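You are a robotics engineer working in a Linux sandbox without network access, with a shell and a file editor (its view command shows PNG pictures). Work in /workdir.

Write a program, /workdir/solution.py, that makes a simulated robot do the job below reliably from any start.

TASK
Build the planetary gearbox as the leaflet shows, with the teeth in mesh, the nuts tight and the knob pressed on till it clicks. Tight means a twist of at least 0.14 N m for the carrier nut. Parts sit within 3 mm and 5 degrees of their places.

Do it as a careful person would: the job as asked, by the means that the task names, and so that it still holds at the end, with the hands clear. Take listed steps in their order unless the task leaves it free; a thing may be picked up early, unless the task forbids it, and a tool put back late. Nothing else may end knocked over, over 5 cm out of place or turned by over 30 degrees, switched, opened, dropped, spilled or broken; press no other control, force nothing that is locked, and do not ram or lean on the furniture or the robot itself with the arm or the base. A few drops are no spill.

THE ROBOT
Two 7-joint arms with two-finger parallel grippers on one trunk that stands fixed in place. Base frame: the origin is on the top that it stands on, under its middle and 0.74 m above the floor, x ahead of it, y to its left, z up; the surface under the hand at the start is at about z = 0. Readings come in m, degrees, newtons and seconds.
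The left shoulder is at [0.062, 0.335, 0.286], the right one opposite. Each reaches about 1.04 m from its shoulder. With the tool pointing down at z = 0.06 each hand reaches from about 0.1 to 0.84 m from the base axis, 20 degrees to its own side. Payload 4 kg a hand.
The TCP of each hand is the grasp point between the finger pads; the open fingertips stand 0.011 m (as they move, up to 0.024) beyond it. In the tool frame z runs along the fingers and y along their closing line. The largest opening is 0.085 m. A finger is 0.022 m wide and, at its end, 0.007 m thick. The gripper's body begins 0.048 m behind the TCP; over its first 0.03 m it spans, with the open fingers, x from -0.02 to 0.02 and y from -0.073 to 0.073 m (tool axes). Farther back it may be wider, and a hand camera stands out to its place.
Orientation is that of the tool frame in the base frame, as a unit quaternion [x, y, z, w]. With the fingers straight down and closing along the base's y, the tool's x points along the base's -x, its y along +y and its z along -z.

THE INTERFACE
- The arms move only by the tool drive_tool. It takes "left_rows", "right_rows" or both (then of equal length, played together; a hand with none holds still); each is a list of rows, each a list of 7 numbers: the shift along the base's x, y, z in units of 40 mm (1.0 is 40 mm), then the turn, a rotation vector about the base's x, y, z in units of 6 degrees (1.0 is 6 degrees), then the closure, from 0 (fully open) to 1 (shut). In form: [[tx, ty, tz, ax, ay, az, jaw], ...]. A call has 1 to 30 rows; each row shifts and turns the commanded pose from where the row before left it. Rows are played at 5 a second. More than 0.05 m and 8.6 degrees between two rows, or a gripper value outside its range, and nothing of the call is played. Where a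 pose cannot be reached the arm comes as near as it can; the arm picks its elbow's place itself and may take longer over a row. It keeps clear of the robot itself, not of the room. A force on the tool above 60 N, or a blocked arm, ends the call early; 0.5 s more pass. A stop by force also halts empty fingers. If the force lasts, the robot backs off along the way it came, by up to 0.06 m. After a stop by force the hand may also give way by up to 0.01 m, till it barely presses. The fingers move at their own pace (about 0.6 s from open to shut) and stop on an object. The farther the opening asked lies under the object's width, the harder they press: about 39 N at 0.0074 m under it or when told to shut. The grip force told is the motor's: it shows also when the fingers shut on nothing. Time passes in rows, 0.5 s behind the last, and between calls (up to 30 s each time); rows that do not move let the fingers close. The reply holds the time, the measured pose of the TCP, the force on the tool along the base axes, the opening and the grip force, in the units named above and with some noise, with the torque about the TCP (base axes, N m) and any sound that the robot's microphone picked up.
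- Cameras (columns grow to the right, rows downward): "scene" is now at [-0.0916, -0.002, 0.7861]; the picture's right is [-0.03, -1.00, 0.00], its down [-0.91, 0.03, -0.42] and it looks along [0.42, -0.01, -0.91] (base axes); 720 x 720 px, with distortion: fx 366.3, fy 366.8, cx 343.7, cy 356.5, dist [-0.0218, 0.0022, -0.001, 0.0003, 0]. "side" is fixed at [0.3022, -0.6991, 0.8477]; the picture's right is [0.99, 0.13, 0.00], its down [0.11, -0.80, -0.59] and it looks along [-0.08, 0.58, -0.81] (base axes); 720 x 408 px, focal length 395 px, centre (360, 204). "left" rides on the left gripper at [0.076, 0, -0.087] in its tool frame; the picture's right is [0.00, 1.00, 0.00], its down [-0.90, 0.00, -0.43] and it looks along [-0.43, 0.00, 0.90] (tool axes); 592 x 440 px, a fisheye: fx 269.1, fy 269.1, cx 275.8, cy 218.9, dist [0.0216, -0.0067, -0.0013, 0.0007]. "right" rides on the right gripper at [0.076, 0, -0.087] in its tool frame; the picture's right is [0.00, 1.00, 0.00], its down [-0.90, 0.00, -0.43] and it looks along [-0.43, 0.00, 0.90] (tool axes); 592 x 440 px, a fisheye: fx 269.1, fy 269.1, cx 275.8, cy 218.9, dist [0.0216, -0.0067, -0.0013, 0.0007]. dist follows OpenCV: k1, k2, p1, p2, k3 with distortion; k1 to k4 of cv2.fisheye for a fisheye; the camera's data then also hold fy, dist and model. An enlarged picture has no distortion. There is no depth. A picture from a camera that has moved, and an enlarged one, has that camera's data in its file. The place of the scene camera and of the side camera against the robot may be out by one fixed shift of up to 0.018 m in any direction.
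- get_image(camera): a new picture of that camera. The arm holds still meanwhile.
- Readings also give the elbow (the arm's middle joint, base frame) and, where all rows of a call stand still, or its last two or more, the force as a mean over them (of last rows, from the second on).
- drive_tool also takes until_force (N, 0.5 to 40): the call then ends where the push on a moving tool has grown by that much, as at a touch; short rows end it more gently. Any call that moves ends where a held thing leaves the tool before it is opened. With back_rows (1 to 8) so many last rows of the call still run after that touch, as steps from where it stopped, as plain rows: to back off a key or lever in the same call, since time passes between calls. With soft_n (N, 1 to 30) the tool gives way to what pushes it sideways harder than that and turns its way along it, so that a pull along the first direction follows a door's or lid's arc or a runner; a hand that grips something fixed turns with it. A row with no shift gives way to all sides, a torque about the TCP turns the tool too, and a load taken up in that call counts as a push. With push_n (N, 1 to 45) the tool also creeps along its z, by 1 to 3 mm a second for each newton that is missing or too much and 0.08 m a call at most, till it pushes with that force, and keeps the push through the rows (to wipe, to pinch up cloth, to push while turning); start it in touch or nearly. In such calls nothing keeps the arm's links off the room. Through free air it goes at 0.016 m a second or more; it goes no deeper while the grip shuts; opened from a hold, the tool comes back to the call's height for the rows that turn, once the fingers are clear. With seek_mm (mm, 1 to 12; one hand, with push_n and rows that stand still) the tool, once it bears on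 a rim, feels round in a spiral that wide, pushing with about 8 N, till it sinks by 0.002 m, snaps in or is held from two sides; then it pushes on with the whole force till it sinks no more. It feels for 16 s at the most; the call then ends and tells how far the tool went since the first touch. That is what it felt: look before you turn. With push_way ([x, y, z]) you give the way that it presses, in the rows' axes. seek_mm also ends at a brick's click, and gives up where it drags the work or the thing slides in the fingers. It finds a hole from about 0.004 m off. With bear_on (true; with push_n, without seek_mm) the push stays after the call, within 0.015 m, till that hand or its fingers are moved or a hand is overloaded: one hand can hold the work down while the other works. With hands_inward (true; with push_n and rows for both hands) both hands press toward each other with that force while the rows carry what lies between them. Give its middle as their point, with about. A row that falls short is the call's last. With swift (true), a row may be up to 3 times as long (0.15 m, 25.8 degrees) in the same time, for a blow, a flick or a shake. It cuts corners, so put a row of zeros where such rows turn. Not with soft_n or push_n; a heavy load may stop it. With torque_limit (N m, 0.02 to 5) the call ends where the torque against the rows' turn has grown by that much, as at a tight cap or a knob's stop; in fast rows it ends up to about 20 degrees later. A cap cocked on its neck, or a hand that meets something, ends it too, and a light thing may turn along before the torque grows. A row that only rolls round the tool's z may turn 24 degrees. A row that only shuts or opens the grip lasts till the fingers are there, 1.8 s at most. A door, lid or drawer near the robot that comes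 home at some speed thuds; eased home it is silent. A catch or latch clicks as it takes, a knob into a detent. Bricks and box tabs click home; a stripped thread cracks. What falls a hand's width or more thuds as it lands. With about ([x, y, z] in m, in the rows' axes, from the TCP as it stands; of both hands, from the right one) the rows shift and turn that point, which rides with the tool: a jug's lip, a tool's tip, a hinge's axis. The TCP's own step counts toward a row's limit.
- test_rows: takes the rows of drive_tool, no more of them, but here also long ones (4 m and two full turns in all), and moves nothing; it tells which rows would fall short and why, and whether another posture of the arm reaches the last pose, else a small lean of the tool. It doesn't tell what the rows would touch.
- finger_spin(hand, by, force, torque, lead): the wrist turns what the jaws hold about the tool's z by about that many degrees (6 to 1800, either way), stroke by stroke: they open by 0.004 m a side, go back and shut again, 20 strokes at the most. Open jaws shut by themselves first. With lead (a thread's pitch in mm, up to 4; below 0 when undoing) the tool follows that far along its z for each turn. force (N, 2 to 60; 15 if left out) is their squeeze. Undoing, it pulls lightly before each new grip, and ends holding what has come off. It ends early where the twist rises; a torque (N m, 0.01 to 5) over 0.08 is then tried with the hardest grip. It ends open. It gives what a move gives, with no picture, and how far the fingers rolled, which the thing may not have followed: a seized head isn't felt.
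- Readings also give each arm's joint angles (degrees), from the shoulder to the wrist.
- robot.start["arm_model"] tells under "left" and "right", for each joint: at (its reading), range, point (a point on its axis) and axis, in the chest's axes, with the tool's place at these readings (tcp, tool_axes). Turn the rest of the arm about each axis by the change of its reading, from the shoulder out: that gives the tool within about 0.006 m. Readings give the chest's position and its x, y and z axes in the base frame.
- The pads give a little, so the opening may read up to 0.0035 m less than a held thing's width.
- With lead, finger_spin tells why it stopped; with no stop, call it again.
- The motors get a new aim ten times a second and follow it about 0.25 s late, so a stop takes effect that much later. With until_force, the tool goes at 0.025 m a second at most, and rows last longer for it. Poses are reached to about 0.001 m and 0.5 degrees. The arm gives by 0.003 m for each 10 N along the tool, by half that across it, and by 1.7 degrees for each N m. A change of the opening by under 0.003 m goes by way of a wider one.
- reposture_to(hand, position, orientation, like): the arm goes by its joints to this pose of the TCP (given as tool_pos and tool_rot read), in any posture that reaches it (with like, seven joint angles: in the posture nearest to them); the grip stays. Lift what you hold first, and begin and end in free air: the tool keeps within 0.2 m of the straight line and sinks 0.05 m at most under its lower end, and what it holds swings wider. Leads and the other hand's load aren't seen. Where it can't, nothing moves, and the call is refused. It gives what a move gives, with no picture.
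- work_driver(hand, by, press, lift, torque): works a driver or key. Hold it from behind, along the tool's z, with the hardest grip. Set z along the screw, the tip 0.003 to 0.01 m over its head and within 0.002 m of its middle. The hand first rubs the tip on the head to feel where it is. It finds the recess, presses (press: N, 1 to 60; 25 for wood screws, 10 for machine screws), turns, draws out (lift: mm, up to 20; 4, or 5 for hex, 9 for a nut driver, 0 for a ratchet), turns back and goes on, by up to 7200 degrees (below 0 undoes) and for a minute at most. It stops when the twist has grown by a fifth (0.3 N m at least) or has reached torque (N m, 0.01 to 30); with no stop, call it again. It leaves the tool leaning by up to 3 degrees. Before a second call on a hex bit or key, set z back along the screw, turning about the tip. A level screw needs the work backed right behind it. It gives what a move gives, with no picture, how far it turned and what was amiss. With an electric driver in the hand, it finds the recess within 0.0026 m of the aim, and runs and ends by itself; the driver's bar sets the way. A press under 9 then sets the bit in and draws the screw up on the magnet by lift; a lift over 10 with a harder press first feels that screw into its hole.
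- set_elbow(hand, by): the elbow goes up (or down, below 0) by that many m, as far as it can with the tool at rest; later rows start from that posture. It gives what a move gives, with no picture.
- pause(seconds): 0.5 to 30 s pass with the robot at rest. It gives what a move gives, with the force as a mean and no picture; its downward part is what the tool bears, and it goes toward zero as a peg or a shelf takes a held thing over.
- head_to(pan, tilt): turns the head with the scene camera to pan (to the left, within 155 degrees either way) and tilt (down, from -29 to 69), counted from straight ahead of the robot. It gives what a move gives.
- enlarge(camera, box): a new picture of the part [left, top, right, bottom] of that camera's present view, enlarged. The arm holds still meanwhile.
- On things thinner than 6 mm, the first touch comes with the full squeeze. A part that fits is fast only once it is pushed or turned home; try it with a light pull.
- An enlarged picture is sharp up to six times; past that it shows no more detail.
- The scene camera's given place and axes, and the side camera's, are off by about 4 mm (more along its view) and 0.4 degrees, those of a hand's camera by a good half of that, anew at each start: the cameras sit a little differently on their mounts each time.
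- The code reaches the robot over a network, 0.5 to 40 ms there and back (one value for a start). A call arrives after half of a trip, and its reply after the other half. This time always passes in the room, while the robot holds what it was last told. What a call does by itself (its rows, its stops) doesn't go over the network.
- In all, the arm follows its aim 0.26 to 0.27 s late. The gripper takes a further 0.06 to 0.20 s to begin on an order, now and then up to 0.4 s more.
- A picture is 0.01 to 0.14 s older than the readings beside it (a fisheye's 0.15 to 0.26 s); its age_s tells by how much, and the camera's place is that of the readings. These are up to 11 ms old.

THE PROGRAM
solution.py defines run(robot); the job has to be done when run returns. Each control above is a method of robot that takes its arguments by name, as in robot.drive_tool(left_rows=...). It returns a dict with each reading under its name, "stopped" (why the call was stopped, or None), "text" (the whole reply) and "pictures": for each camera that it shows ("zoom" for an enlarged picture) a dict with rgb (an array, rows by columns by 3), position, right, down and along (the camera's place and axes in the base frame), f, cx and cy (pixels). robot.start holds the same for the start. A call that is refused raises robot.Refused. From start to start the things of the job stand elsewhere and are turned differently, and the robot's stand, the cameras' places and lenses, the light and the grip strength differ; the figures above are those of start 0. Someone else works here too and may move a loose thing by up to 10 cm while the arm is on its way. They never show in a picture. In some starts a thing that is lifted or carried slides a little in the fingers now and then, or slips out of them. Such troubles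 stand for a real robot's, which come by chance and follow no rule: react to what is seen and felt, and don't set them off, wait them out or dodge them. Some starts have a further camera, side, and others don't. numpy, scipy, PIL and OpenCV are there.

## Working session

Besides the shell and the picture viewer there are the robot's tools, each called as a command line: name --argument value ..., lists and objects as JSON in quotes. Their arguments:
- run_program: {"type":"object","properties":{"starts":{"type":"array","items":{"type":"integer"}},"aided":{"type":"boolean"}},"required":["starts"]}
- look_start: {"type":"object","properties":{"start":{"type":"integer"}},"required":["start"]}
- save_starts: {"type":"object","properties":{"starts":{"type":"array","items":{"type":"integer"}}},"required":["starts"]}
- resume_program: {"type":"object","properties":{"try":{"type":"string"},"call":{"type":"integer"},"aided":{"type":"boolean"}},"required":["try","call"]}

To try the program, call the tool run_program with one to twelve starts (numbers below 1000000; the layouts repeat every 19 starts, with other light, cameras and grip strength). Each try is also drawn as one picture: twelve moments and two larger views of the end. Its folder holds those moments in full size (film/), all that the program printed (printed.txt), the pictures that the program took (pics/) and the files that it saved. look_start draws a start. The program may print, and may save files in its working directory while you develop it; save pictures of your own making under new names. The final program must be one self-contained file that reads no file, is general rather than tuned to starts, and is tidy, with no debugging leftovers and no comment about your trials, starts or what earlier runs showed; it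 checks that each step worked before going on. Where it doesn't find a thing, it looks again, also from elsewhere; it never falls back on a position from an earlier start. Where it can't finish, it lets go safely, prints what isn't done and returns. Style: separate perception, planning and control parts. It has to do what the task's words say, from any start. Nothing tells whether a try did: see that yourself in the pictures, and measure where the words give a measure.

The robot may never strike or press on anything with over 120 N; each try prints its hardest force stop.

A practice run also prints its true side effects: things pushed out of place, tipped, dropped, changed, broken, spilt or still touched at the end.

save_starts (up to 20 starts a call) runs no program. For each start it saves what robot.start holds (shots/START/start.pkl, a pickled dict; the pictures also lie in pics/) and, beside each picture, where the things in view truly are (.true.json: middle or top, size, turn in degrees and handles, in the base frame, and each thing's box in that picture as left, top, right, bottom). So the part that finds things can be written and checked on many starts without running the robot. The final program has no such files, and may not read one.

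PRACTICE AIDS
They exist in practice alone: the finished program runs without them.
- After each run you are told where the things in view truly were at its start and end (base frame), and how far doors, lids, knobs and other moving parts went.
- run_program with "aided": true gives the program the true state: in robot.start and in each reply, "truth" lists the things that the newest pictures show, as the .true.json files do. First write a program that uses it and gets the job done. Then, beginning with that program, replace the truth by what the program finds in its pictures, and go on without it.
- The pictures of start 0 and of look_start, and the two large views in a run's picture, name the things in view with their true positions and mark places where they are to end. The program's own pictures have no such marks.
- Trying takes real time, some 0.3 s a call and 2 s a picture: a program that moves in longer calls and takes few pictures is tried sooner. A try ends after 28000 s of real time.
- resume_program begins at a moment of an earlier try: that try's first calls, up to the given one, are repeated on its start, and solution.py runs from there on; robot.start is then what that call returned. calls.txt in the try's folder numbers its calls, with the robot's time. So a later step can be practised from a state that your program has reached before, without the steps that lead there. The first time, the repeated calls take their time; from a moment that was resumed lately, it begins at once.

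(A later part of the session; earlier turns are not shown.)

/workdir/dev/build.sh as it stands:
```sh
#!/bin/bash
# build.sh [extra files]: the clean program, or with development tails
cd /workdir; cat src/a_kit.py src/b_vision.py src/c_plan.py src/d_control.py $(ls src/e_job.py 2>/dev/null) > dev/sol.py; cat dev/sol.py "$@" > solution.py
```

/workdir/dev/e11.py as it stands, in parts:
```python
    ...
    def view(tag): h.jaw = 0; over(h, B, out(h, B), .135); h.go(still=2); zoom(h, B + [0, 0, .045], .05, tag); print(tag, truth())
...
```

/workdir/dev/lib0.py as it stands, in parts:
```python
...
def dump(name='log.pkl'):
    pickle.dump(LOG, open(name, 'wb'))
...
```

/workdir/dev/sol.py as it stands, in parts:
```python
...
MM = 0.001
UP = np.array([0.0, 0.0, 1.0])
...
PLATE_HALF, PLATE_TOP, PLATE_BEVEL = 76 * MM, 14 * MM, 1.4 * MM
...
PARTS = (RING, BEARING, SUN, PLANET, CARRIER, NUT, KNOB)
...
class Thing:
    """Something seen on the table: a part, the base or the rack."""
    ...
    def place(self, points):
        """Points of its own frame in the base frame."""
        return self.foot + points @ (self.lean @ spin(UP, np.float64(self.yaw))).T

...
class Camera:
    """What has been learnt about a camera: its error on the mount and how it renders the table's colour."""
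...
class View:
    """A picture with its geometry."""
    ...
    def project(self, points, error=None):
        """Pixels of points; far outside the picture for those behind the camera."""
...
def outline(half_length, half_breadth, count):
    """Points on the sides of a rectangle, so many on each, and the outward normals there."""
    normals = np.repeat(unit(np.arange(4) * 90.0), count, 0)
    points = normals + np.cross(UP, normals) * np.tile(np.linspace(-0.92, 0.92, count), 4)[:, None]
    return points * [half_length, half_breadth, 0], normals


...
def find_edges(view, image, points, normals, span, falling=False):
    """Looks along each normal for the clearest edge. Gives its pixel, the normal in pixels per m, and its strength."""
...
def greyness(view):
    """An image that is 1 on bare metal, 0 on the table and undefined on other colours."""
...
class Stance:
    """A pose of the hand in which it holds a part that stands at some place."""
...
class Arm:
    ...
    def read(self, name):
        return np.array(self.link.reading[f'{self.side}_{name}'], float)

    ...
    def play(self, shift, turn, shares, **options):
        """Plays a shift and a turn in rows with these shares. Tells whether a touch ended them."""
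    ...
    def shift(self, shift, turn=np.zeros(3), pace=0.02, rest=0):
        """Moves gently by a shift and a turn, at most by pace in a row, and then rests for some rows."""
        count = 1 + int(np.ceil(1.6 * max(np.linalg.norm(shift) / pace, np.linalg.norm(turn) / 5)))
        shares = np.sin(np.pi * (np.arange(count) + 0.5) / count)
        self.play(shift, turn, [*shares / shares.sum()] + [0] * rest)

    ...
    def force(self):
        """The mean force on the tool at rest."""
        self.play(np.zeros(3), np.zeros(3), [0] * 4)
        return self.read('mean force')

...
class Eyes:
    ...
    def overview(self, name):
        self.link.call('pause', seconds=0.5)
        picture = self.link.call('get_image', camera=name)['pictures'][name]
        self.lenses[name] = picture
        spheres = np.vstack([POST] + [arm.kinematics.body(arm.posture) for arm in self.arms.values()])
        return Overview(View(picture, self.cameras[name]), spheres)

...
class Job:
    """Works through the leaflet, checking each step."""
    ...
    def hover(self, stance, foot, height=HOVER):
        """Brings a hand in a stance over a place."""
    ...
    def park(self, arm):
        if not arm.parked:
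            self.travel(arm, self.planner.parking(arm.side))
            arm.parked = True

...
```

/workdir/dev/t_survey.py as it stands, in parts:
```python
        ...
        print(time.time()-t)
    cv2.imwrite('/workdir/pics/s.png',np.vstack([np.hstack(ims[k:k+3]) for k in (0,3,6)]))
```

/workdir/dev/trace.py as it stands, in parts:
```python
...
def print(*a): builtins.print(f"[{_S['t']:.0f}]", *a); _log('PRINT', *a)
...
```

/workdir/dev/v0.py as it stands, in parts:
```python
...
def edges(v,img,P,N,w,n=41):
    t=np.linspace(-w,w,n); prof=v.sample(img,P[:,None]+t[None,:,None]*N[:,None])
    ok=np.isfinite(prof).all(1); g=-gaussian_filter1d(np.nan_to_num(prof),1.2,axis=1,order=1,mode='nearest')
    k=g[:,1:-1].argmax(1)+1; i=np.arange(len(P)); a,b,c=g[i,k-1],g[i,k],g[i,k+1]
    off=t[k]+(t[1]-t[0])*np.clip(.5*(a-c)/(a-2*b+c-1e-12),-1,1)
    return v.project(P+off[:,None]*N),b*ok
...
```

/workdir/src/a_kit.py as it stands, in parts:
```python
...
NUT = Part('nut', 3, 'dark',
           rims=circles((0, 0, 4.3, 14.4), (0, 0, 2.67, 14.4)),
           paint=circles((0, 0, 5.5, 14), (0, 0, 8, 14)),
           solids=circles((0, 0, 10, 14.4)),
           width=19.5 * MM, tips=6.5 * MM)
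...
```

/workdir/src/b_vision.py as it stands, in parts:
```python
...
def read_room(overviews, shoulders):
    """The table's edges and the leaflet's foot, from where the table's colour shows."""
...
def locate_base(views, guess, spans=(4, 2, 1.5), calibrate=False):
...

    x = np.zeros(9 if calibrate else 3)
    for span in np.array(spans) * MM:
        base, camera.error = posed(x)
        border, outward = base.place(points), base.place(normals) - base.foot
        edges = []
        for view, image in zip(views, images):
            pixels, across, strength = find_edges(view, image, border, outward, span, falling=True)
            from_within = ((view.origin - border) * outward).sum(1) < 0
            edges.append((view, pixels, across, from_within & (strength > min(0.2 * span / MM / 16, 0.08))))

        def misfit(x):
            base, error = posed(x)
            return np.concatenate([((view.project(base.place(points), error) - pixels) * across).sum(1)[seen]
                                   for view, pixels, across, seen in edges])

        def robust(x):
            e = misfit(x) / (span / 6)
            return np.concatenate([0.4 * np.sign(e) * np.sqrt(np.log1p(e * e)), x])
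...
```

```bash
cd /workdir; cat src/d_control.py; cat dev/trace.py
```

```text
# ======================================================================
# Control: one arm
# ======================================================================

ROW_SHIFT, ROW_TURN, ROWS_A_CALL = 0.04, 6.0, 30
GIVE = 0.15 * MM                      # of the arm, across the tool, for each newton
CAMERA_MOUNT = np.array([75.8, 0, -86.7]) * MM
CAMERA_AXES = np.array([[0, 1, 0], [-0.9027, 0, -0.4302], [-0.4302, 0, 0.9027]]).T


class Link:
    """The robot's controls, with the newest readings."""

    def __init__(self, robot):
        self.robot, self.reading = robot, dict(robot.start)
        self.clicks = 0

    def call(self, control, **arguments):
        try:
            reply = getattr(self.robot, control)(**arguments)
        except self.robot.Refused as refusal:
            raise Setback(f'{control} was refused: {refusal}') from None
        self.reading.update(reply)
        self.clicks += any(line.startswith('heard') and ('snap' in line or 'click' in line) for line in reply['text'].splitlines())
        return reply


class Arm:
    """An arm with its gripper. Positions are those that its camera's pictures agree with."""

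    def __init__(self, link, side):
        self.link, self.side = link, side
        self.kinematics = Kinematics(link.reading['arm_model'][side], link.reading['chest position'])
        self.bias = np.zeros(3)
        self.opening = self.width
        self.parked = False
        self.rest_aim()

    def read(self, name):
        return np.array(self.link.reading[f'{self.side}_{name}'], float)

    @property
    def position(self):
        return self.read('tool_pos') + self.bias

    @property
    def axes(self):
        return Rotation.from_quat(self.read('tool_rot')).as_matrix()

    @property
    def posture(self):
        return self.read('joint angles')

    @property
    def width(self):
        return float(self.read('grip_width'))

    def rest_aim(self):
        """Takes the measured pose for the commanded one, as the robot does after a stop."""
        self.aim, self.aim_axes = self.read('tool_pos'), self.axes

    def agree_with(self, view):
        """Removes the offset between the pose readings and a picture of this hand's camera."""
        self.bias = view.given_origin - view.given_axes @ CAMERA_AXES.T @ CAMERA_MOUNT - self.read('tool_pos')

    def play(self, shift, turn, shares, **options):
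        """Plays a shift and a turn in rows with these shares. Tells whether a touch ended them."""
        closure = float(np.clip(1 - self.opening / FULL_OPENING, 0, 1))
        rows = [[*(shift * share / ROW_SHIFT).tolist(), *(turn * share / ROW_TURN).tolist(), closure] for share in shares]
        start = self.aim
        self.aim, self.aim_axes = start + shift, Rotation.from_rotvec(turn, degrees=True).as_matrix() @ self.aim_axes
        self.parked &= not shift.any()
        for first in range(0, len(rows), ROWS_A_CALL):
            reply = self.link.call('drive_tool', **{f'{self.side}_rows': rows[first:first + ROWS_A_CALL]}, **options)
            if 'as much as was asked' in (reply['stopped'] or ''):
                self.aim = start + shift * ((self.read('tool_pos') - start) @ shift) / (shift @ shift)
                return True
            if reply['stopped'] or 'out of reach' in reply['text']:
                self.rest_aim()
                raise Setback(f"the {self.side} arm stopped: {reply['stopped'] or 'out of reach'}")
        return False

    def shift(self, shift, turn=np.zeros(3), pace=0.02, rest=0):
        """Moves gently by a shift and a turn, at most by pace in a row, and then rests for some rows."""
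        count = 1 + int(np.ceil(1.6 * max(np.linalg.norm(shift) / pace, np.linalg.norm(turn) / 5)))
        shares = np.sin(np.pi * (np.arange(count) + 0.5) / count)
        self.play(shift, turn, [*shares / shares.sum()] + [0] * rest)

    def move(self, position, axes=None, pace=0.02):
        turn = np.zeros(3) if axes is None else rotation_between(self.aim_axes, axes)
        self.shift(position - self.bias - self.aim, turn, pace)

    def settle(self, position, tolerance=0.3 * MM):
        """Works off what is left between the tool and a position."""
        for _ in range(4):
            error = position - self.position
            if abs(error).max() < tolerance:
                break
            self.shift(0.6 * error)

    def rise(self, height, pace=0.015):
        """Lifts the TCP straight up to a height."""
        if height > self.position[2] + MM:
            self.shift((height - self.bias[2] - self.aim[2]) * UP, pace=pace)

    def feel_down(self, height, force, pace=2 * MM):
        """Lowers the TCP toward a height. Tells whether it touched something on the way."""
        drop = self.bias[2] + self.aim[2] - height
        count = int(np.ceil(drop / pace))
        return drop > 0.1 * MM and self.play(-drop * UP, np.zeros(3), [1 / count] * count, until_force=force)

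    def force(self):
        """The mean force on the tool at rest."""
        self.play(np.zeros(3), np.zeros(3), [0] * 4)
        return self.read('mean force')

    def set_opening(self, opening):
        self.opening = float(np.clip(opening, 0, FULL_OPENING))
        self.play(np.zeros(3), np.zeros(3), [0] * 3)

    def holds(self, part):
        return self.opening < part.width and -5 * MM < self.width - part.width < 3.5 * MM

    def take_posture(self, posture):
        position, axes = (pose[0] for pose in self.kinematics.forward(posture[None])[:2])
        reply = self.link.call('reposture_to', hand=self.side, position=position.tolist(), like=posture.tolist(),
                               orientation=Rotation.from_matrix(axes).as_quat().tolist())
        self.aim, self.aim_axes, self.parked = position, axes, False
        if reply['stopped'] or np.linalg.norm(self.read('tool_pos') - position) > 0.01:
            self.rest_aim()
            raise Setback(f"the {self.side} arm stopped: {reply['stopped'] or 'short of its aim'}")

    def screw(self, angle, lead, torque):
        """Turns what lies between the fingers. Tells whether the twist rose to the torque."""
        reply = self.link.call('finger_spin', hand=self.side, by=angle, lead=lead, torque=torque)
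        self.opening = self.width
        self.rest_aim()
        if 'rose to the torque' in reply['text']:
            return True
        if reply['stopped'] or 'nothing' in reply['text']:
            raise Setback(f"the nut could not be turned: {reply['stopped'] or 'the fingers lost it'}")
        return False


# ======================================================================
# Control: looking
# ======================================================================

class Eyes:
    """Takes pictures with the head's camera and those of the hands."""

    def __init__(self, link, arms):
        self.link, self.arms = link, arms
        self.cameras = {name: Camera() for name in ('scene', *arms)}
        self.lenses = {}

    def overview(self, name):
        self.link.call('pause', seconds=0.5)
        picture = self.link.call('get_image', camera=name)['pictures'][name]
        self.lenses[name] = picture
        spheres = np.vstack([POST] + [arm.kinematics.body(arm.posture) for arm in self.arms.values()])
        return Overview(View(picture, self.cameras[name]), spheres)

    def close_up(self, arm, solids, margin):
        """An enlarged picture of these upright cylinders by a hand's camera."""
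        self.link.call('pause', seconds=0.5)
        lens, camera = self.lenses[arm.side], self.cameras[arm.side]
        right, down, along = (arm.axes @ CAMERA_AXES).T
        now = View({**lens, 'position': arm.position + arm.axes @ CAMERA_MOUNT, 'right': right, 'down': down, 'along': along}, camera)
        pixels = now.project(on_circles(solids + [0, 0, margin, 0], 12)[0])
        size = np.array(lens['rgb'].shape[1::-1])
        first, last = np.clip(pixels.min(0), 0, size - 40), np.clip(pixels.max(0) + 1, 40, size)
        box = [int(value) for value in (*first, *np.maximum(last, first + 40))]
        view = View(self.link.call('enlarge', camera=arm.side, box=box)['pictures']['zoom'], camera)
        arm.agree_with(view)
        return view


# ---- development trace
import pickle, time, os, traceback, builtins
np.set_printoptions(suppress=True, linewidth=200)
_LOG = open('log.txt', 'w'); _S = {'n': 0, 'pic': 0, 't': 0, 'truth': None}
def _log(*a): builtins.print(*a, file=_LOG, flush=True)
def print(*a): builtins.print(f"[{_S['t']:.0f}]", *a); _log('PRINT', *a)
def _mm(v, d=1): return np.round(np.asarray(v, float) * 1000, d).tolist()
def _nm(k): return k if isinstance(k, str) else k.name
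_call0 = Link.call
def _call(self, control, **a):
    try: r = _call0(self, control, **a)
    except Setback as e: _log('  REFUSED', control, str(e)[:400]); raise
    _S['n'] += 1; _S['t'] = r.get('t', _S['t'])
    if r.get('truth'): _S['truth'] = r['truth']
    if control in ('get_image', 'enlarge'): _S['pic'] += 1; _log(f"  #{_S['n']} {control} {a}"); return r
    if control == 'pause': return r
    side = a.get('hand') or ('left' if 'left_rows' in a else 'right'); g = lambda k: r.get(side + '_' + k)
    rows = np.array(a.get(side + '_rows', [[0] * 7])); what = {k: v for k, v in a.items() if k in ('until_force', 'by', 'torque', 'push_n')}
    extra = [l[:150] for l in r['text'].split('\n') if l and not l.startswith(('left', 'right', 'chest', 'head', 't:', 'truth'))]
    _log(f"  #{_S['n']} t{r['t']} {control[:6]} {side[0]} n{len(rows)} d{_mm(rows[:, :3].sum(0) * .04)} r{np.round(rows[:, 5].sum() * 6, 1)} {what or ''} p{_mm(g('tool_pos'))} w{g('grip_width') * 1000:.1f} F{g('mean force') or g('contact_force')}",
         f"q{np.round(g('joint angles')).astype(int).tolist()}" if control != 'drive_tool' else '', *extra)
    return r
Link.call = _call
def _draw(view, curves, name):
    im = view.picture['rgb'][..., ::-1].copy()
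    for pts, col in curves:
        for u in view.project(pts):
            if abs(u).max() < 3000: cv2.circle(im, (int(round(u[0] * 8)), int(round(u[1] * 8))), 8, col, -1, cv2.LINE_AA, 3)
    cv2.imwrite(f"fit_{_S['n']:04d}_{name}.jpg", im, [cv2.IMWRITE_JPEG_QUALITY, 80])
def _keep(name, *a):
    pickle.dump(a, open(f"arg_{_S['n']:04d}_{name}.pkl", 'wb'))
def _th(t): return t and (_nm(t.kind), t.foot, t.yaw, t.lean)
def _vw(v): return ({k: (cv2.imencode('.png', x)[1] if k == 'rgb' else x) for k, x in v.picture.items()}, v.camera.error.copy(), v.camera.table)
_part0 = locate_part
def locate_part(view, guess, span, **k):
    t = time.process_time(); x = _part0(view, guess, span, **k); name = _nm(guess.kind).split()[0]
    _log(f"  FIT {name} span {span} guess {_mm(guess.foot)} ->", x and (_mm(x.foot - guess.foot, 2), 'yaw', round(float(x.yaw - guess.yaw), 1), 'lean', np.round(Rotation.from_matrix(x.lean).as_rotvec(degrees=True), 1).tolist()), _S.pop('support', ''), f'{time.process_time() - t:.1f}s')
    pts = on_circles(guess.kind.rims, 24)[0]
    _draw(view, [(x.place(pts), (255, 255, 0))] if x else [(guess.place(pts), (0, 0, 255))], name + ('' if x else '_FAIL'))
    _keep(name, _vw(view), _th(guess), span, {a: b for a, b in k.items() if a != 'shun'}, _th(x))
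    return x
_ref0 = refine_part
def refine_part(*a, **k):
    x = _ref0(*a, **k); _S['support'] = round(float(x[1]), 2); return x
_base0 = locate_base
def locate_base(views, guess, *a, **k):
    before = [_vw(v) for v in views]; x = _base0(views, guess, *a, **k)
    _log(f"  BASE {len(views)} {a}", x and (_mm(x.foot[:2], 2), round(float(x.yaw), 2), 'moved', _mm((x.foot - guess.foot)[:2], 2), round(float(x.yaw - guess.yaw), 2)), ('cam', _mm(views[0].camera.error, 2)) if k.get('calibrate') else '')
    if not x or k.get('calibrate'):
        _draw(views[-1], [((x or guess).place(outline(.076, .076, 20)[0] + .0126 * UP), (255, 255, 0))], 'base' + ('' if x else '_FAIL')); _keep('base', before, _th(guess), a, k, _th(x))
    return x
def _wrap(cls, name, before=None, after=None):
    f = getattr(cls, name)
    def g(self, *a, **k):
        if before: _log(before(self, *a, **k))
        x = f(self, *a, **k)
        if after: _log(after(self, x, *a))
        return x
    setattr(cls, name, g)
def _st(s): return f"{s.side} f{s.facing:.0f} t{s.tilt} s{s.sign} c{s.cost:.1f}"
_wrap(Job, 'build', before=lambda j, seat: f"== {seat.name} t{_S['t']}", after=lambda j, x, seat: f"== DONE {seat.name}")
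_wrap(Job, 'hover', before=lambda j, s, foot, *a: f" hover {s.part.name} {_st(s)} at {_mm(foot, 0)}")
_wrap(Scene, 'update', after=lambda s, x, o: '  SCENE ' + ' '.join(f"{_nm(t.kind)[:3]}({t.foot[0] * 1000:.0f},{t.foot[1] * 1000:.0f})" + '?' * t.doubt for t in [s.base, s.rack] + s.loose if t))
_run0 = run
def run(robot):
    t = time.time()
    try: _run0(robot)
    except Exception: _log(traceback.format_exc()); raise
    builtins.print('wall', round(time.time() - t), 'cpu', round(time.process_time()))
```

```bash
cd /workdir; cat src/e_job.py
```

```text
# ======================================================================
# Control: the job
# ======================================================================

SQUEEZE, LOOSEN = 16 * MM, 5 * MM     # openings under and over a part's width
THREAD_PITCH, NUT_TORQUES = 0.8, (0.25, 0.3)
ATTEMPTS = 8
# Offsets from the aim at which a part that stands on a rim is tried again.
SEARCH = [radius * MM * unit(np.float64(angle + 30 * k)) for k, radius in enumerate((0.7, 1.4, 2.2)) for angle in range(0, 360, 60)]


class Job:
    """Works through the leaflet, checking each step."""

    def __init__(self, robot):
        self.link = Link(robot)
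        self.arms = {side: Arm(self.link, side) for side in ('left', 'right')}
        self.eyes = Eyes(self.link, self.arms)
        self.scene = Scene()
        self.planner = Planner(self.arms, self.scene)
        self.grasp = None             # how a hand holds a part just now

    def run(self):
        try:
            self.retry(self.survey)
            for seat in LEAFLET:
                self.retry(self.build, seat)
        except Setback as setback:
            print(f'Giving up: {setback}. Not done:', ', '.join(seat.name for seat in LEAFLET[len(self.scene.built):]))
        self.withdraw()

    def retry(self, step, *arguments):
        for attempt in range(1, ATTEMPTS + 1):
            try:
                return step(*arguments)
            except Setback as setback:
                if attempt == ATTEMPTS:
                    raise
                print(f'Trying again: {setback}')

    def withdraw(self):
        """Puts down what is held and takes both hands clear."""
        for step in ([self.put_down] if self.grasp else []) + [partial(self.park, arm) for arm in self.arms.values()]:
            try:
                self.retry(step)
            except Setback as setback:
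                print(f'Could not withdraw: {setback}')

    # ---------------------------------------------------------------- getting about

    def travel(self, arm, goal):
        """Takes an arm to a posture, with what it holds."""
        extra = finger_spheres(arm.width)
        if self.grasp and self.grasp.side == arm.side:
            extra = np.vstack([extra, self.grasp.load()])
        self.clear_table(arm)
        trouble = Setback(f'the {arm.side} arm has no free way')
        for route in islice(self.planner.routes(arm.side, goal, extra), 6):
            start = arm.posture
            try:
                for posture in route:
                    arm.take_posture(posture)
                return
            except Setback as setback:
                trouble = setback
                if abs(arm.posture - start).max() > 3:
                    break
        raise trouble

    def clear_table(self, arm):
        """Lifts a hand that is still down among the parts."""
        held = self.grasp and self.grasp.side == arm.side
        lowest = arm.position + arm.axes @ (self.grasp.hold if held else [0, 0, tip_reach(arm.width)])
        if lowest[2] < HOVER - 0.006:
            arm.rise(arm.position[2] + HOVER - lowest[2])

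    def hover(self, stance, foot, height=HOVER):
        """Brings a hand in a stance over a place."""
        arm = self.arms[stance.side]
        self.park(self.planner.other(arm.side))
        postures, reached = arm.kinematics.solve(stance.position(over(foot, height))[None], stance.axes[None])
        try:
            if not reached[0]:
                raise Setback(f'the {arm.side} arm does not reach')
            self.travel(arm, postures[0])
        except Setback:
            self.planner.avoid(stance, foot)
            raise

    def park(self, arm):
        if not arm.parked:
            self.travel(arm, self.planner.parking(arm.side))
            arm.parked = True

    # ---------------------------------------------------------------- finding things

    def survey(self):
        """Reads the room, and finds the kit with both hands' cameras high over the table."""
        feet = np.array([arm.kinematics.foot for arm in self.arms.values()])
        first = [self.eyes.overview('scene')]
        self.scene.room = read_room(first, feet)
        for arm in self.arms.values():
            self.park(arm)
        overviews = [self.eyes.overview(name) for name in (*self.arms, 'scene')]
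        self.scene.room = read_room(first + overviews, feet)
        for overview in overviews[:2]:
            self.scene.update(overview)
        known = [thing for thing in (self.scene.base, self.scene.rack, *self.scene.loose) if thing]
        head = overviews[2]
        head.view.camera.shift += camera_shift(head.view.origin, head.things(self.scene.room), known)
        self.scene.update(self.eyes.overview('scene'))
        if not (self.scene.base and self.scene.rack):
            self.search(lambda: self.scene.base and self.scene.rack)
        if not self.scene.base:
            raise Setback('the base is nowhere to be seen')

    def search(self, found):
        """Looks at the table from other places, till found() holds."""
        for turn in (0, 45, -45, 100, -100):
            for arm in self.arms.values():
                self.park(self.planner.other(arm.side))
                self.travel(arm, self.planner.parking(arm.side, turn))
                arm.parked = turn == 0
                for name in (arm.side, 'scene'):
                    self.scene.update(self.eyes.overview(name))
                if found():
                    return

    def candidates(self, part):
        """The likeliest places of a part, after a new look at the table."""
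        def sure():
            return [thing for thing in self.scene.lying(part) if thing.doubt == 0]

        self.scene.update(self.eyes.overview('scene'))
        if not sure():
            self.search(sure)
        things = self.scene.lying(part)
        if not things:
            raise Setback(f'no {part.name} is to be seen')
        return [thing for thing in things if thing.doubt == min(other.doubt for other in things)]

    def base_view(self, arm):
        corners = self.scene.base.place(outline(PLATE_HALF, PLATE_HALF, 3)[0])
        return self.eyes.close_up(arm, np.column_stack([corners[:, :2], np.zeros(12), np.full(12, PLATE_TOP)]), 0.012)

    def lose_base(self, arm):
        self.scene.base.exact = False
        for name in (arm.side, 'scene'):
            self.scene.update(self.eyes.overview(name))
        raise Setback('the base is not where it was')

    def measure_base(self, arm):
        """Measures the base from where the hand hovers over it."""
        view, base = self.base_view(arm), self.scene.base
        found = base.exact and locate_base([view], base) or locate_base([view], base, (12, 6, 3, 1.5))
        if not found:
            self.lose_base(arm)
        self.scene.base = found

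    def calibrate(self, arm):
        """Learns how a hand's camera sits, from pictures of the base from three sides."""
        base, views = self.scene.base, []
        heading = heading_of(base.foot - arm.kinematics.foot)
        for swing in (-100, 0, 100):
            stances = [Stance(arm.side, NUT, heading + swing + extra, 0, 1) for extra in range(-40, 41, 10)]
            free = self.planner.rank(stances, over(base.foot), np.zeros((0, 4)))
            if free:
                self.hover(min(free, key=lambda s: s.cost + abs(s.facing - heading - swing) / 40), base.foot)
                views.append(self.base_view(arm))
        rough = views and locate_base(views[:1], base, (12, 6, 3))
        found = rough and locate_base(views, rough, (8, 4, 2, 1.5), calibrate=True)
        if not found:
            self.lose_base(arm)
        self.scene.base = found if self.scene.built else turn_to_pins(views, found)
        self.eyes.cameras[arm.side].calibrated = True

    # ---------------------------------------------------------------- fetching

    def fetch(self, seat):
        """Gets a part for a seat into a hand that can put it there."""
        for _ in range(3):
            thing, grasp, awkward = self.planner.fetch(self.candidates(seat.part), seat)
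            arm = self.arms[grasp.side]
            if not self.eyes.cameras[arm.side].calibrated:
                self.calibrate(arm)
            self.take(arm, thing, grasp)
            if not awkward:
                return
            self.put_down(seat)
        raise Setback(f'the {seat.part.name} stays awkward to take')

    def examine(self, arm, thing):
        """Measures a part that the hand hovers over."""
        span = 0.014 if thing.kind is BEARING else 0.022
        view = self.eyes.close_up(arm, thing.solids(), span + 0.004)
        found = locate_part(view, thing, span, turn=8 if thing.kind.period else 0)
        if not found:
            thing.doubt += 2
            self.scene.update(self.eyes.overview(arm.side))
            raise Setback(f'the {thing.kind.name} is not where it was')
        thing.foot, thing.yaw, thing.exact, thing.doubt = over(found.foot, thing.foot[2]), found.yaw, True, 0

    def take(self, arm, thing, grasp):
        part = thing.kind
        arm.set_opening(open_width(part))
        self.hover(grasp, thing.foot, max(HOVER, thing.foot[2] + 0.05))
        self.examine(arm, thing)
        if part.period:
            grasp.facing = nearest(thing.yaw + 90 * grasp.sign, grasp.facing, part.period)
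        if not self.planner.rank([grasp], thing.foot, self.scene.solids(but=thing)):
            raise Setback(f'the {part.name} needs another grasp')
        position = grasp.position(thing.foot)
        try:
            arm.move(position + 0.05 * UP, grasp.axes)
            arm.settle(position + 0.05 * UP, 0.5 * MM)
            if arm.feel_down(position[2], 8, pace=4 * MM):
                thing.doubt += 1
                raise Setback(f'the fingers met something beside the {part.name}')
            arm.settle(position, 0.4 * MM)
            arm.set_opening(part.width - SQUEEZE)
            if not arm.holds(part):
                raise Setback(f'the fingers did not close on the {part.name}')
        except Setback:
            self.planner.avoid(grasp, thing.foot)
            arm.set_opening(open_width(part))
            self.clear_table(arm)
            raise
        self.scene.loose.remove(thing)
        self.grasp, self.origin = grasp, thing.foot
        with self.holding():
            arm.rise(position[2] + 0.015, pace=5 * MM)
            self.clear_table(arm)

    @contextmanager
    def holding(self):
        """Watches for the loss of the held part."""
        arm, part = self.arms[self.grasp.side], self.grasp.part
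        try:
            yield
        finally:
            if self.grasp and not arm.holds(part):
                self.grasp = None
                raise Setback(f'the {part.name} slipped out of the fingers')

    def let_go(self, arm):
        part, self.grasp = self.grasp.part, None
        arm.set_opening(max(part.width, arm.width) + LOOSEN)

    def put_down(self, seat=None):
        """Sets the held part on a free place, from where it can be taken for a seat."""
        grasp, arm = self.grasp, self.arms[self.grasp.side]
        spots = self.planner.spots(grasp, Thing(grasp.part, arm.position), seat)
        if not spots:
            raise Setback(f'there is no room to put the {grasp.part.name} down')
        _, foot, stance = spots[0]
        with self.holding():
            self.hover(stance, foot)
            position = stance.position(foot)
            arm.move(position + 0.02 * UP)
            arm.feel_down(position[2] - 0.006, 3, pace=1.5 * MM)
        self.let_go(arm)
        self.scene.loose.append(Thing(grasp.part, foot, stance.facing - 90 * stance.sign, True))
        arm.set_opening(open_width(grasp.part))
        self.clear_table(arm)

    # ---------------------------------------------------------------- fitting

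    def build(self, seat):
        """Brings a part to its seat and makes sure that it sits there."""
        if not self.grasp:
            self.fetch(seat)
        arm = self.arms[self.grasp.side]
        stances = self.planner.insertions(arm.side, seat, (self.grasp.sign,)) if self.grasp.tilt == 0 else []
        if not stances:
            self.put_down(seat)
            raise Setback(f'the {seat.part.name} needs another grasp')
        stance = min(stances, key=lambda s: s.cost + np.linalg.norm(rotation_between(arm.axes, s.axes)) / 300)
        with self.holding():
            self.hover(stance, seat.foot(self.scene.base, seat.release))
        with self.holding():
            hold = self.align(arm, seat, stance)
            self.link.clicks = 0
            self.insert(arm, seat, hold)
            if seat.part is KNOB:
                self.press_home(arm, seat, hold)
        self.let_go(arm)
        if seat.part is NUT:
            self.tighten(arm, seat, stance)
        self.clear_table(arm)
        self.verify(arm, seat, stance)
        self.scene.built.append(seat)

    def align(self, arm, seat, stance):
        """Brings the held part just over its seat. Gives the way from the TCP to its foot."""
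        part = seat.part
        self.measure_base(arm)
        expected = Thing(part, arm.position + arm.axes @ stance.hold, heading_of(arm.axes[:, 0]) - 90 * stance.sign, True)
        view = self.eyes.close_up(arm, expected.solids(), 0.008)
        held = locate_part(view, expected, 0.005, hinge=arm.axes[:, 1], slack=(0.3 * MM, 0.5, 0.3), turn=2 if part.period else 0)
        if not held:
            self.put_down(seat)
            raise Setback(f'the {part.name} sits askew in the fingers')
        twist = nearest(self.scene.base.yaw - held.yaw, 0, part.period) if part.period else 0
        hold = spin(UP, np.float64(twist)) @ (held.foot - arm.position)
        position = seat.foot(self.scene.base, seat.entry + 5 * MM) - hold
        arm.move(position, spin(UP, np.float64(twist)) @ arm.aim_axes)
        arm.settle(position)
        return hold

    def insert(self, arm, seat, hold):
        """Lowers the held part onto its seat, feeling for the way where it is stopped."""
        bottom = seat.release - hold[2]
        offset, twist = np.zeros(3), 0
        for attempt in range(len(SEARCH)):
            if not arm.feel_down(bottom, 4) or arm.position[2] < bottom + 1.5 * MM:
                return
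            free, stopped_at = arm.force(), arm.position[2]
            arm.shift(-2 * MM * UP)
            push = arm.force() - free
            arm.shift(np.clip(push * GIVE, -MM, MM) * [1, 1, 0])
            if arm.position[2] < stopped_at - 1.2 * MM:
                continue
            arm.shift(4 * MM * UP)
            if seat.part is PLANET and stopped_at + hold[2] < 0.031:
                turn = (7 if twist <= 0 else -7) - twist / 2
                arm.shift(np.zeros(3), turn * UP)
                twist += turn
            elif np.linalg.norm(push[:2]) < 1.5:
                arm.shift(SEARCH[attempt] - offset)
                offset = SEARCH[attempt]
        self.clear_table(arm)
        raise Setback(f'the {seat.part.name} does not go onto its seat')

    def press_home(self, arm, seat, hold):
        """Presses the knob down till it clicks."""
        for force in (10, 20, 35):
            if self.link.clicks:
                return
            arm.feel_down(seat.height - hold[2] - 0.012, force, pace=1.5 * MM)

    def tighten(self, arm, seat, stance):
        """Runs the nut down its thread and tightens it."""
        arm.settle(stance.position(seat.foot(self.scene.base, seat.release - 0.5 * MM)))
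        if not any(arm.screw(900, THREAD_PITCH, NUT_TORQUES[0]) for _ in range(4)):
            raise Setback('the nut does not come tight')
        arm.screw(90, THREAD_PITCH, NUT_TORQUES[1])
        arm.set_opening(NUT.width + 2 * LOOSEN)

    def verify(self, arm, seat, stance):
        """Makes sure by a picture that the part sits where it belongs."""
        if seat.part is NUT:
            self.hover(stance, seat.foot(self.scene.base, seat.release))
        self.measure_base(arm)
        expected = Thing(seat.part, seat.foot(self.scene.base, seat.height), self.scene.base.yaw, True)
        view = self.eyes.close_up(arm, expected.solids(), 0.02)
        found = locate_part(view, expected, 0.003)
        if not found or level_distance(found.foot, expected.foot) > 1.2 * MM:
            raise Setback(f'the {seat.name} does not sit right')


def run(robot):
    Job(robot).run()
```

View /workdir/runs/019_start0/fit_0130_base_FAIL.jpg

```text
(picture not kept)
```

```bash
cd /workdir/dev; cat > ld.py <<'EOF'
import pickle, sys, glob
exec(open('/workdir/dev/sol.py').read())
np.set_printoptions(suppress=True, linewidth=200, precision=2)
KINDS = {p.name: p for p in PARTS}
def mkview(v, cam=None):
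    pic, err, tab = v
    pic = dict(pic); pic['rgb'] = cv2.imdecode(pic['rgb'], 1)
    if cam is None:
        cam = Camera(); cam.error = err.copy(); cam.table = tab
    return View(pic, cam)
def mkthing(t):
    return t and Thing(KINDS.get(t[0], t[0]), t[1].copy(), t[2], True, t[3])
def load(f): return pickle.load(open(f, 'rb'))
EOF
cat > /tmp/a.py <<'EOF'
exec(open('/workdir/dev/ld.py').read())
import matplotlib
EOF
python3 /tmp/a.py; ls ../runs/019_start*/ | grep -i base | head -60
cat > /tmp/a.py <<'EOF'
exec(open('/workdir/dev/ld.py').read())
ims=[]
for s in (0,3,9):
    f = sorted(glob.glob(f'/workdir/runs/019_start{s}/fit_*_base_FAIL.jpg'))[0].replace('fit_','arg_').replace('_FAIL.jpg','.pkl')
    vs, g, a, k, x = load(f)
    v = mkview(vs[0]); base = mkthing(g)
    points, normals = outline(PLATE_HALF, PLATE_HALF, 50)
    G = greyness(v)
    ims.append(np.hstack([v.picture['rgb'][...,::-1], cv2.cvtColor((np.nan_to_num(G, nan=0.5)*255).astype(np.uint8), cv2.COLOR_GRAY2BGR)]))
    for z in (0, 12.6):
        border, outward = base.place(points + z*MM*UP), base.place(normals) - base.foot
        pixels, across, strength = find_edges(v, G, border, outward, 3*MM, falling=True)
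        res = ((v.project(border) - pixels) * across).sum(1)*1000
        out = ((v.origin - border) * outward).sum(1)
        for side in range(4):
            sl = slice(side*50, side*50+50); ok = strength[sl] > 0.04
            print(s, z, side, 'out', round(out[sl].mean()*1000), 'n', ok.sum(), 'res', np.percentile(res[sl][ok], [10,50,90]) if ok.any() else '')
cv2.imwrite('/workdir/pics/s.png', cv2.resize(np.vstack([cv2.resize(i,(1184,592)) for i in ims]), None, fx=.7, fy=.7))
EOF
python3 /tmp/a.py
```

```text
arg_0023_base.pkl
arg_0082_base.pkl
arg_0130_base.pkl
arg_0137_base.pkl
arg_0144_base.pkl
arg_0151_base.pkl
arg_0158_base.pkl
arg_0165_base.pkl
arg_0172_base.pkl
arg_0179_base.pkl
fit_0023_base.jpg
fit_0082_base.jpg
fit_0130_base_FAIL.jpg
fit_0137_base_FAIL.jpg
fit_0144_base_FAIL.jpg
fit_0151_base_FAIL.jpg
fit_0158_base_FAIL.jpg
fit_0165_base_FAIL.jpg
fit_0172_base_FAIL.jpg
fit_0179_base_FAIL.jpg
arg_0024_base.pkl
arg_0115_base.pkl
arg_0122_base.pkl
arg_0129_base.pkl
arg_0136_base.pkl
arg_0143_base.pkl
arg_0150_base.pkl
arg_0157_base.pkl
arg_0164_base.pkl
fit_0024_base.jpg
fit_0115_base_FAIL.jpg
fit_0122_base_FAIL.jpg
fit_0129_base_FAIL.jpg
fit_0136_base_FAIL.jpg
fit_0143_base_FAIL.jpg
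fit_0150_base_FAIL.jpg
fit_0157_base_FAIL.jpg
fit_0164_base_FAIL.jpg
arg_0024_base.pkl
arg_0067_base.pkl
arg_0116_base.pkl
arg_0123_base.pkl
arg_0130_base.pkl
arg_0137_base.pkl
arg_0144_base.pkl
arg_0151_base.pkl
arg_0158_base.pkl
arg_0165_base.pkl
fit_0024_base.jpg
fit_0067_base.jpg
fit_0116_base_FAIL.jpg
fit_0123_base_FAIL.jpg
fit_0130_base_FAIL.jpg
fit_0137_base_FAIL.jpg
fit_0144_base_FAIL.jpg
fit_0151_base_FAIL.jpg
fit_0158_base_FAIL.jpg
fit_0165_base_FAIL.jpg
0 0 0 out 35 n 19 res [-3.15 -2.97 -1.25]
0 0 1 out -73 n 0 res 
0 0 2 out -187 n 0 res 
0 0 3 out -79 n 0 res 
0 12.6 0 out 35 n 41 res [-0.7  -0.4  -0.13]
0 12.6 1 out -73 n 45 res [-0.33 -0.22 -0.03]
0 12.6 2 out -187 n 1 res [1.39 1.39 1.39]
0 12.6 3 out -79 n 43 res [-0.38 -0.32 -0.24]
3 0 0 out 31 n 11 res [-2.96 -2.76 -1.67]
3 0 1 out -77 n 0 res 
3 0 2 out -183 n 0 res 
3 0 3 out -75 n 0 res 
3 12.6 0 out 31 n 47 res [-0.46 -0.04  0.34]
3 12.6 1 out -77 n 49 res [-0.14 -0.04  0.05]
3 12.6 2 out -183 n 0 res 
3 12.6 3 out -75 n 48 res [-0.2  -0.15 -0.1 ]
9 0 0 out 33 n 33 res [-2.7  -1.13 -1.  ]
9 0 1 out -74 n 0 res 
9 0 2 out -185 n 0 res 
9 0 3 out -78 n 0 res 
9 12.6 0 out 33 n 40 res [-0.93 -0.66 -0.32]
9 12.6 1 out -74 n 46 res [-0.52 -0.41 -0.31]
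9 12.6 2 out -185 n 0 res 
9 12.6 3 out -78 n 48 res [0.04 0.13 0.19]Traceback (most recent call last):
  File "/tmp/a.py", line 2, in <module>
    import matplotlib
ModuleNotFoundError: No module named 'matplotlib'
```

View /workdir/pics/s.png

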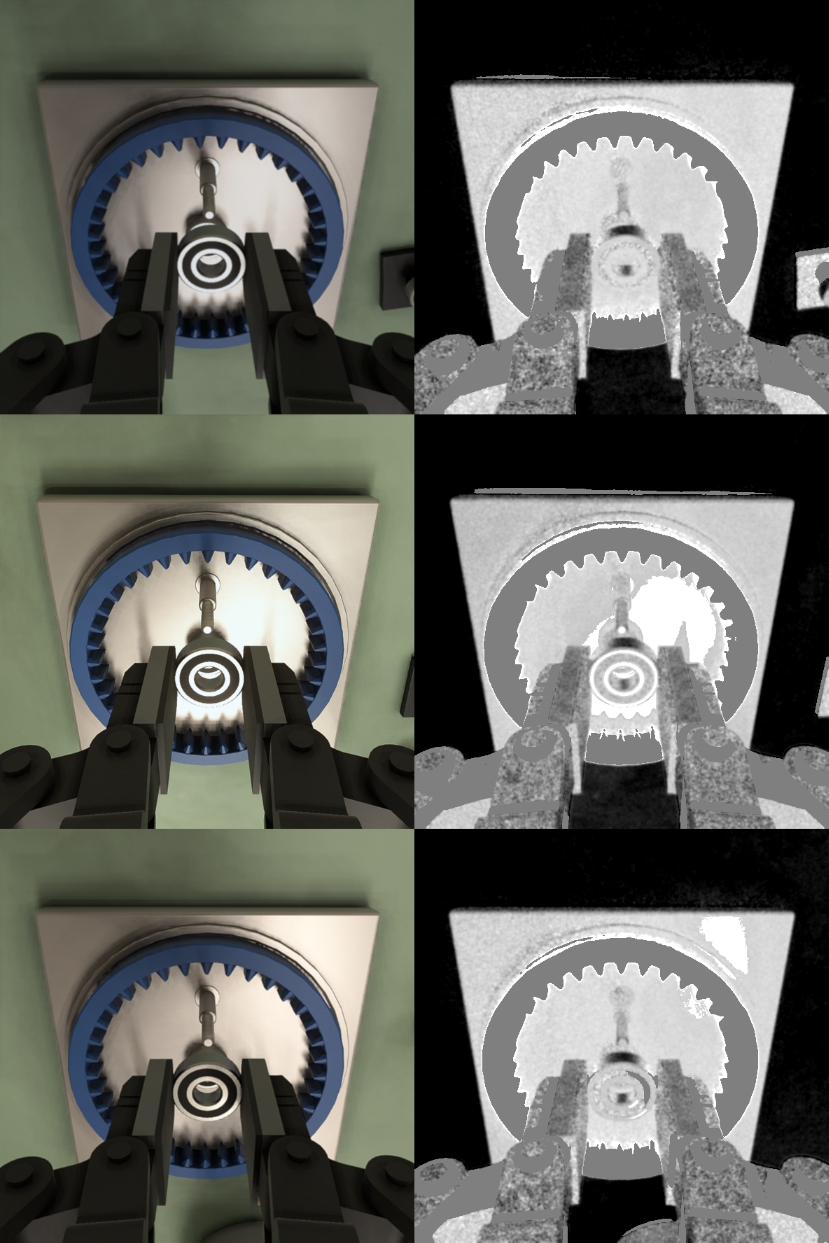

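```bash
cd /workdir; python3 - <<'EOF'
import re
p='src/b_vision.py'; s=open(p).read()
s=s.replace("""            from_within = ((view.origin - border) * outward).sum(1) < 0
            edges.append((view, pixels, across, from_within & (strength > min(0.2 * span / MM / 16, 0.08))))
""","""            edges.append((view, pixels, across, strength > min(0.2 * span / MM / 16, 0.08)))
""")
open(p,'w').write(s)
EOF
sed -n '/== bearing on the stub/,/== bearing on pin 1/p' runs/019_start3/log.txt | cut -c1-190
```

```text
== bearing on the stub t95.1
  #55 get_image {'camera': 'scene'}
  SCENE bas(336,221) rac(319,-3) bea(326,-91) bea(322,-47) bea(319,-3) bea(316,41) bea(312,85) sun(372,352) pla(474,304) pla(483,556) car(444,37) nut(218,47) nut(253,90) nut(435,-93) kno(104
  #56 t99.7 drive_ r n3 d[0.0, 0.0, 0.0] r0.0  p[370.0, 172.5, 109.9] w33.4 F[-0.09, -0.07, 0.03] 
 hover bearing right f420 t0 s1 c1.0 at [312.0, 85.0, 12.0]
  #57 t101.9 repost r n1 d[0.0, 0.0, 0.0] r0  p[311.8, 84.4, 111.3] w33.4 F[0.5, 0.2, 0.4] q[58, 36, -1, 95, 1, 49, 1]
  #59 enlarge {'camera': 'right', 'box': [234, 161, 317, 239]}
  FIT bearing span 0.014 guess [312.1, 84.7, 12.0] -> ([-1.46, 0.12, -0.02], 'yaw', 0.0, 'lean', [0.0, -0.0, 0.0]) 0.98 0.1s
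  #60 t104.3 drive_ r n3 d[-1.2, 0.6, -22.9] r-0.0  p[309.6, 84.9, 88.6] w33.4 F[0.7, 0.7, -0.3] 
  #61 t105.3 drive_ r n2 d[0.8, 0.3, -0.2] r0.0  p[311.8, 86.0, 89.0] w33.4 F[0.2, 0.5, 0.7] 
  #62 t106.2 drive_ r n2 d[-0.5, -0.4, -0.4] r0.0  p[310.5, 85.0, 88.4] w33.4 F[0.0, -0.6, 0.1] 
  #63 t109.4 drive_ r n13 d[0.0, 0.0, -49.4] r0.0 {'until_force': 8} p[310.4, 85.4, 38.1] w33.4 F[-0.5, 0.1, 0.5] 
  #64 t110.3 drive_ r n2 d[0.3, -0.0, 0.1] r0.0  p[311.8, 85.1, 38.4] w33.4 F[0.6, -0.1, -1.1] 
  #65 t111.3 drive_ r n2 d[-0.5, 0.1, -0.1] r0.0  p[310.6, 85.3, 37.9] w33.4 F[-0.6, -0.1, 0.0] 
  #66 t112.9 drive_ r n3 d[0.0, 0.0, 0.0] r0.0  p[310.6, 85.3, 38.0] w21.8 F[-0.23, 0.2, 0.15] 
  #67 t114.6 drive_ r n6 d[0.0, 0.0, 15.0] r0.0  p[311.4, 84.9, 52.4] w21.8 F[1.0, 0.7, -0.4] 
  #68 t116.8 drive_ r n8 d[0.0, 0.0, 58.0] r0.0  p[311.5, 84.7, 110.7] w21.8 F[-0.1, 0.9, -0.6] 
 hover bearing right f423 t0 s1 c1.0 at [336.0, 221.0, 16.0]
  #69 t119.0 repost r n1 d[0.0, 0.0, 0.0] r0  p[335.3, 221.4, 111.1] w21.8 F[-0.4, 0.1, 0.0] q[62, 52, -2, 62, 2, 66, -2]
  #71 enlarge {'camera': 'right', 'box': [126, 36, 413, 314]}
  BASE 1 () ([336.2, 220.5], 2.53, 'moved', [0.7, -0.46], -0.01) 
  #73 enlarge {'camera': 'right', 'box': [233, 226, 316, 295]}
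  FIT bearing span 0.005 guess [335.2, 220.4, 84.9] -> ([0.2, -0.13, 0.08], 'yaw', -0.0, 'lean', [-0.1, 0.1, -0.0]) 0.98 0.1s
  #74 t123.2 drive_ r n6 d[1.0, 0.5, -58.0] r0.0  p[336.1, 220.9, 52.4] w21.8 F[0.0, 0.1, -1.2] 
  #75 t124.2 drive_ r n2 d[0.3, 0.3, 0.5] r0.0  p[336.4, 220.9, 52.6] w21.8 F[-0.1, -0.5, 0.4] 
  #76 t125.1 drive_ r n2 d[0.1, 0.3, 0.3] r0.0  p[337.4, 221.4, 53.9] w21.8 F[-0.1, 0.0, -0.5] 
  #77 t126.1 drive_ r n2 d[-0.5, 0.0, -0.4] r0.0  p[335.9, 221.8, 53.5] w21.8 F[-0.1, 0.0, -0.7] 
  #78 t127.0 drive_ r n2 d[0.4, -0.2, -0.2] r0.0  p[337.1, 222.7, 53.7] w21.8 F[0.2, -0.4, -0.2] 
  #79 t128.9 drive_ r n6 d[0.0, 0.0, -11.7] r0.0 {'until_force': 4} p[336.8, 221.3, 45.0] w21.8 F[-0.7, -0.4, 0.3]  stopped in row 6 (right hand): the force on the tool changed by as much as
  #80 t130.3 drive_ r n4 d[0.0, 0.0, 0.0] r0.0  p[336.8, 221.3, 45.0] w21.8 F[-0.34, -0.62, -0.01] 
  #81 t131.2 drive_ r n2 d[0.0, 0.0, -2.0] r0.0  p[336.6, 221.2, 44.1] w21.8 F[-0.5, -1.2, -0.2] 
  #82 t132.6 drive_ r n4 d[0.0, 0.0, 0.0] r0.0  p[336.6, 221.2, 43.9] w21.8 F[-0.07, -0.21, -0.19] 
  #83 t133.6 drive_ r n2 d[0.0, 0.1, 0.0] r0.0  p[336.6, 221.2, 44.0] w21.8 F[-0.14, -0.04, -0.25] 
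  #84 t134.5 drive_ r n2 d[0.0, 0.0, 4.0] r0.0  p[336.4, 221.1, 47.4] w21.8 F[-0.3, -0.5, 0.9] 
  #85 t135.5 drive_ r n2 d[0.7, 0.0, 0.0] r0.0  p[337.8, 221.7, 47.0] w21.8 F[-0.7, 0.0, -0.6] 
  #86 t136.8 drive_ r n3 d[0.0, 0.0, -5.3] r0.0 {'until_force': 4} p[336.8, 221.3, 44.9] w21.8 F[0.7, -1.1, -0.1]  stopped in row 3 (right hand): the force on the tool changed by as much as 
  #87 t138.1 drive_ r n4 d[0.0, 0.0, 0.0] r0.0  p[336.8, 221.6, 45.9] w21.8 F[-0.33, -0.32, 0.24] 
  #88 t139.1 drive_ r n2 d[0.0, 0.0, -2.0] r0.0  p[336.9, 221.6, 45.7] w21.8 F[-2.7, -2.4, 2.8] 
  #89 t140.4 drive_ r n4 d[0.0, 0.0, 0.0] r0.0  p[337.0, 221.4, 45.5] w21.8 F[-2.17, -2.9, 3.49] 
  #90 t141.4 drive_ r n2 d[-0.3, -0.4, 0.0] r0.0  p[336.9, 221.4, 45.4] w21.8 F[-2.6, -3.0, 2.8] 
  #91 t142.3 drive_ r n2 d[0.0, 0.0, 4.0] r0.0  p[337.0, 221.3, 47.8] w21.8 F[-0.1, -0.5, 0.1] 
  #92 t143.5 drive_ r n3 d[0.0, 0.0, -5.2] r0.0 {'until_force': 4} p[336.8, 221.1, 42.8] w21.8 F[-0.4, 0.2, -0.3] 
  #93 t144.9 drive_ r n3 d[0.0, 0.0, 0.0] r0.0  p[336.8, 221.1, 42.7] w26.6 F[-0.06, -0.05, 0.02] 
  #94 t147.2 drive_ r n9 d[0.0, 0.0, 67.4] r0.0  p[337.7, 222.2, 109.8] w26.6 F[0.2, 0.4, 0.4] 
  #96 enlarge {'camera': 'right', 'box': [125, 39, 413, 317]}
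  BASE 1 () ([336.23, 220.55], 2.54, 'moved', [0.03, 0.05], 0.01) 
  #98 enlarge {'camera': 'right', 'box': [229, 164, 319, 247]}
  FIT bearing span 0.003 guess [336.2, 220.6, 15.0] -> ([-0.01, 0.18, -0.06], 'yaw', -0.0, 'lean', [0.0, -0.0, 0.0]) 0.98 0.2s
== DONE bearing on the stub
== bearing on pin 1 t149.4
```

```bash
cd /workdir; cat > dev/x_settle.py <<'EOF'
def run(robot):
    import pickle
    job = Job(robot); rng = np.random.default_rng(int(robot.start['left_tool_pos'][0] * 1e4))
    feet = np.array([arm.kinematics.foot for arm in job.arms.values()])
    job.scene.room = read_room([job.eyes.overview('scene')], feet)
    for a in job.arms.values(): job.park(a)
    arm = job.arms['right']; out = []
    for foot, facing in (([.45, -.1, 0], 30), ([.35, .15, 0], 150)):
        st = Stance('right', NUT, facing, 0, 1)
        job.hover(st, np.array(foot), 0.16)
        def rec(tag, d): out.append((tag, np.array(d), arm.aim.copy(), arm.read('tool_pos'), arm.axes, arm.aim_axes, arm.posture))
        rec('start', np.zeros(3))
        for rep in range(7):
            d = -0.02 * UP; arm.shift(d); rec('down', d)
            for k in range(5):
                d = np.append(rng.normal(0, .5 * MM, 2) * (k > 0), -5 * MM)
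                if rep % 2: arm.play(d, np.zeros(3), [1 / 3] * 3, until_force=5)
                else: arm.shift(d)
                rec('step%d' % (rep % 2), d)
            if rep > 4:
                for k in range(2): arm.force(); rec('rest', np.zeros(3))
            d = 0.045 * UP; arm.shift(d); rec('up', d)
    pickle.dump(out, open('settle.pkl', 'wb'))
EOF
dev/build.sh dev/x_settle.py
```

```text
(no output)
```

run_program --starts '[3]' --aided true

```text
start 3: the program ran to its end; ended at 148 s after 112 calls; force stops 0; side effects: none; picture: runs/020_start3/film.png
truly, at the start (base frame, m): gearbox base middle [0.337, 0.221, 0.03], turned -88.0 degrees; ring gear middle [0.211, 0.41, 0.008], turned -26.0 degrees; ball bearing middle [0.311, 0.085, 0.016], turned -86.0 degrees; ball bearing middle [0.314, 0.041, 0.016], turned -86.0 degrees; ball bearing middle [0.318, -0.003, 0.016], turned -86.0 degrees; ball bearing middle [0.321, -0.047, 0.016], turned -86.0 degrees; ball bearing middle [0.325, -0.09, 0.016], turned -86.0 degrees; sun gear middle [0.371, 0.352, 0.024], turned -164.0 degrees; planet gear middle [0.482, 0.557, 0.011], turned -57.0 degrees; planet gear middle [0.184, 0.558, 0.011], turned -5.0 degrees; planet gear middle [0.472, 0.304, 0.011], turned 140.0 degrees; planet carrier middle [0.434, 0.035, 0.006], turned 90.0 degrees; carrier nut middle [0.214, 0.046, 0.007], turned -48.0 degrees; carrier nut middle [0.434, -0.094, 0.007], turned -160.0 degrees; carrier nut middle [0.25, 0.09, 0.007], turned -2.0 degrees; drive knob middle [0.101, 0.126, 0.009], turned -13.0 degrees
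truly, at the end (base frame, m): gearbox base middle [0.337, 0.221, 0.03], turned -88.0 degrees; ring gear middle [0.211, 0.41, 0.008], turned -26.0 degrees; ball bearing middle [0.311, 0.085, 0.016], turned -86.0 degrees; ball bearing middle [0.314, 0.041, 0.016], turned -86.0 degrees; ball bearing middle [0.318, -0.003, 0.016], turned -86.0 degrees; ball bearing middle [0.321, -0.047, 0.016], turned -86.0 degrees; ball bearing middle [0.325, -0.09, 0.016], turned -86.0 degrees; sun gear middle [0.371, 0.352, 0.024], turned -164.0 degrees; planet gear middle [0.482, 0.557, 0.011], turned -57.0 degrees; planet gear middle [0.184, 0.558, 0.011], turned -5.0 degrees; planet gear middle [0.472, 0.304, 0.011], turned 140.0 degrees; planet carrier middle [0.434, 0.035, 0.006], turned 90.0 degrees; carrier nut middle [0.214, 0.046, 0.007], turned -48.0 degrees; carrier nut middle [0.434, -0.094, 0.007], turned -160.0 degrees; carrier nut middle [0.25, 0.09, 0.007], turned -2.0 degrees; drive knob middle [0.101, 0.126, 0.009], turned -13.0 degrees
```

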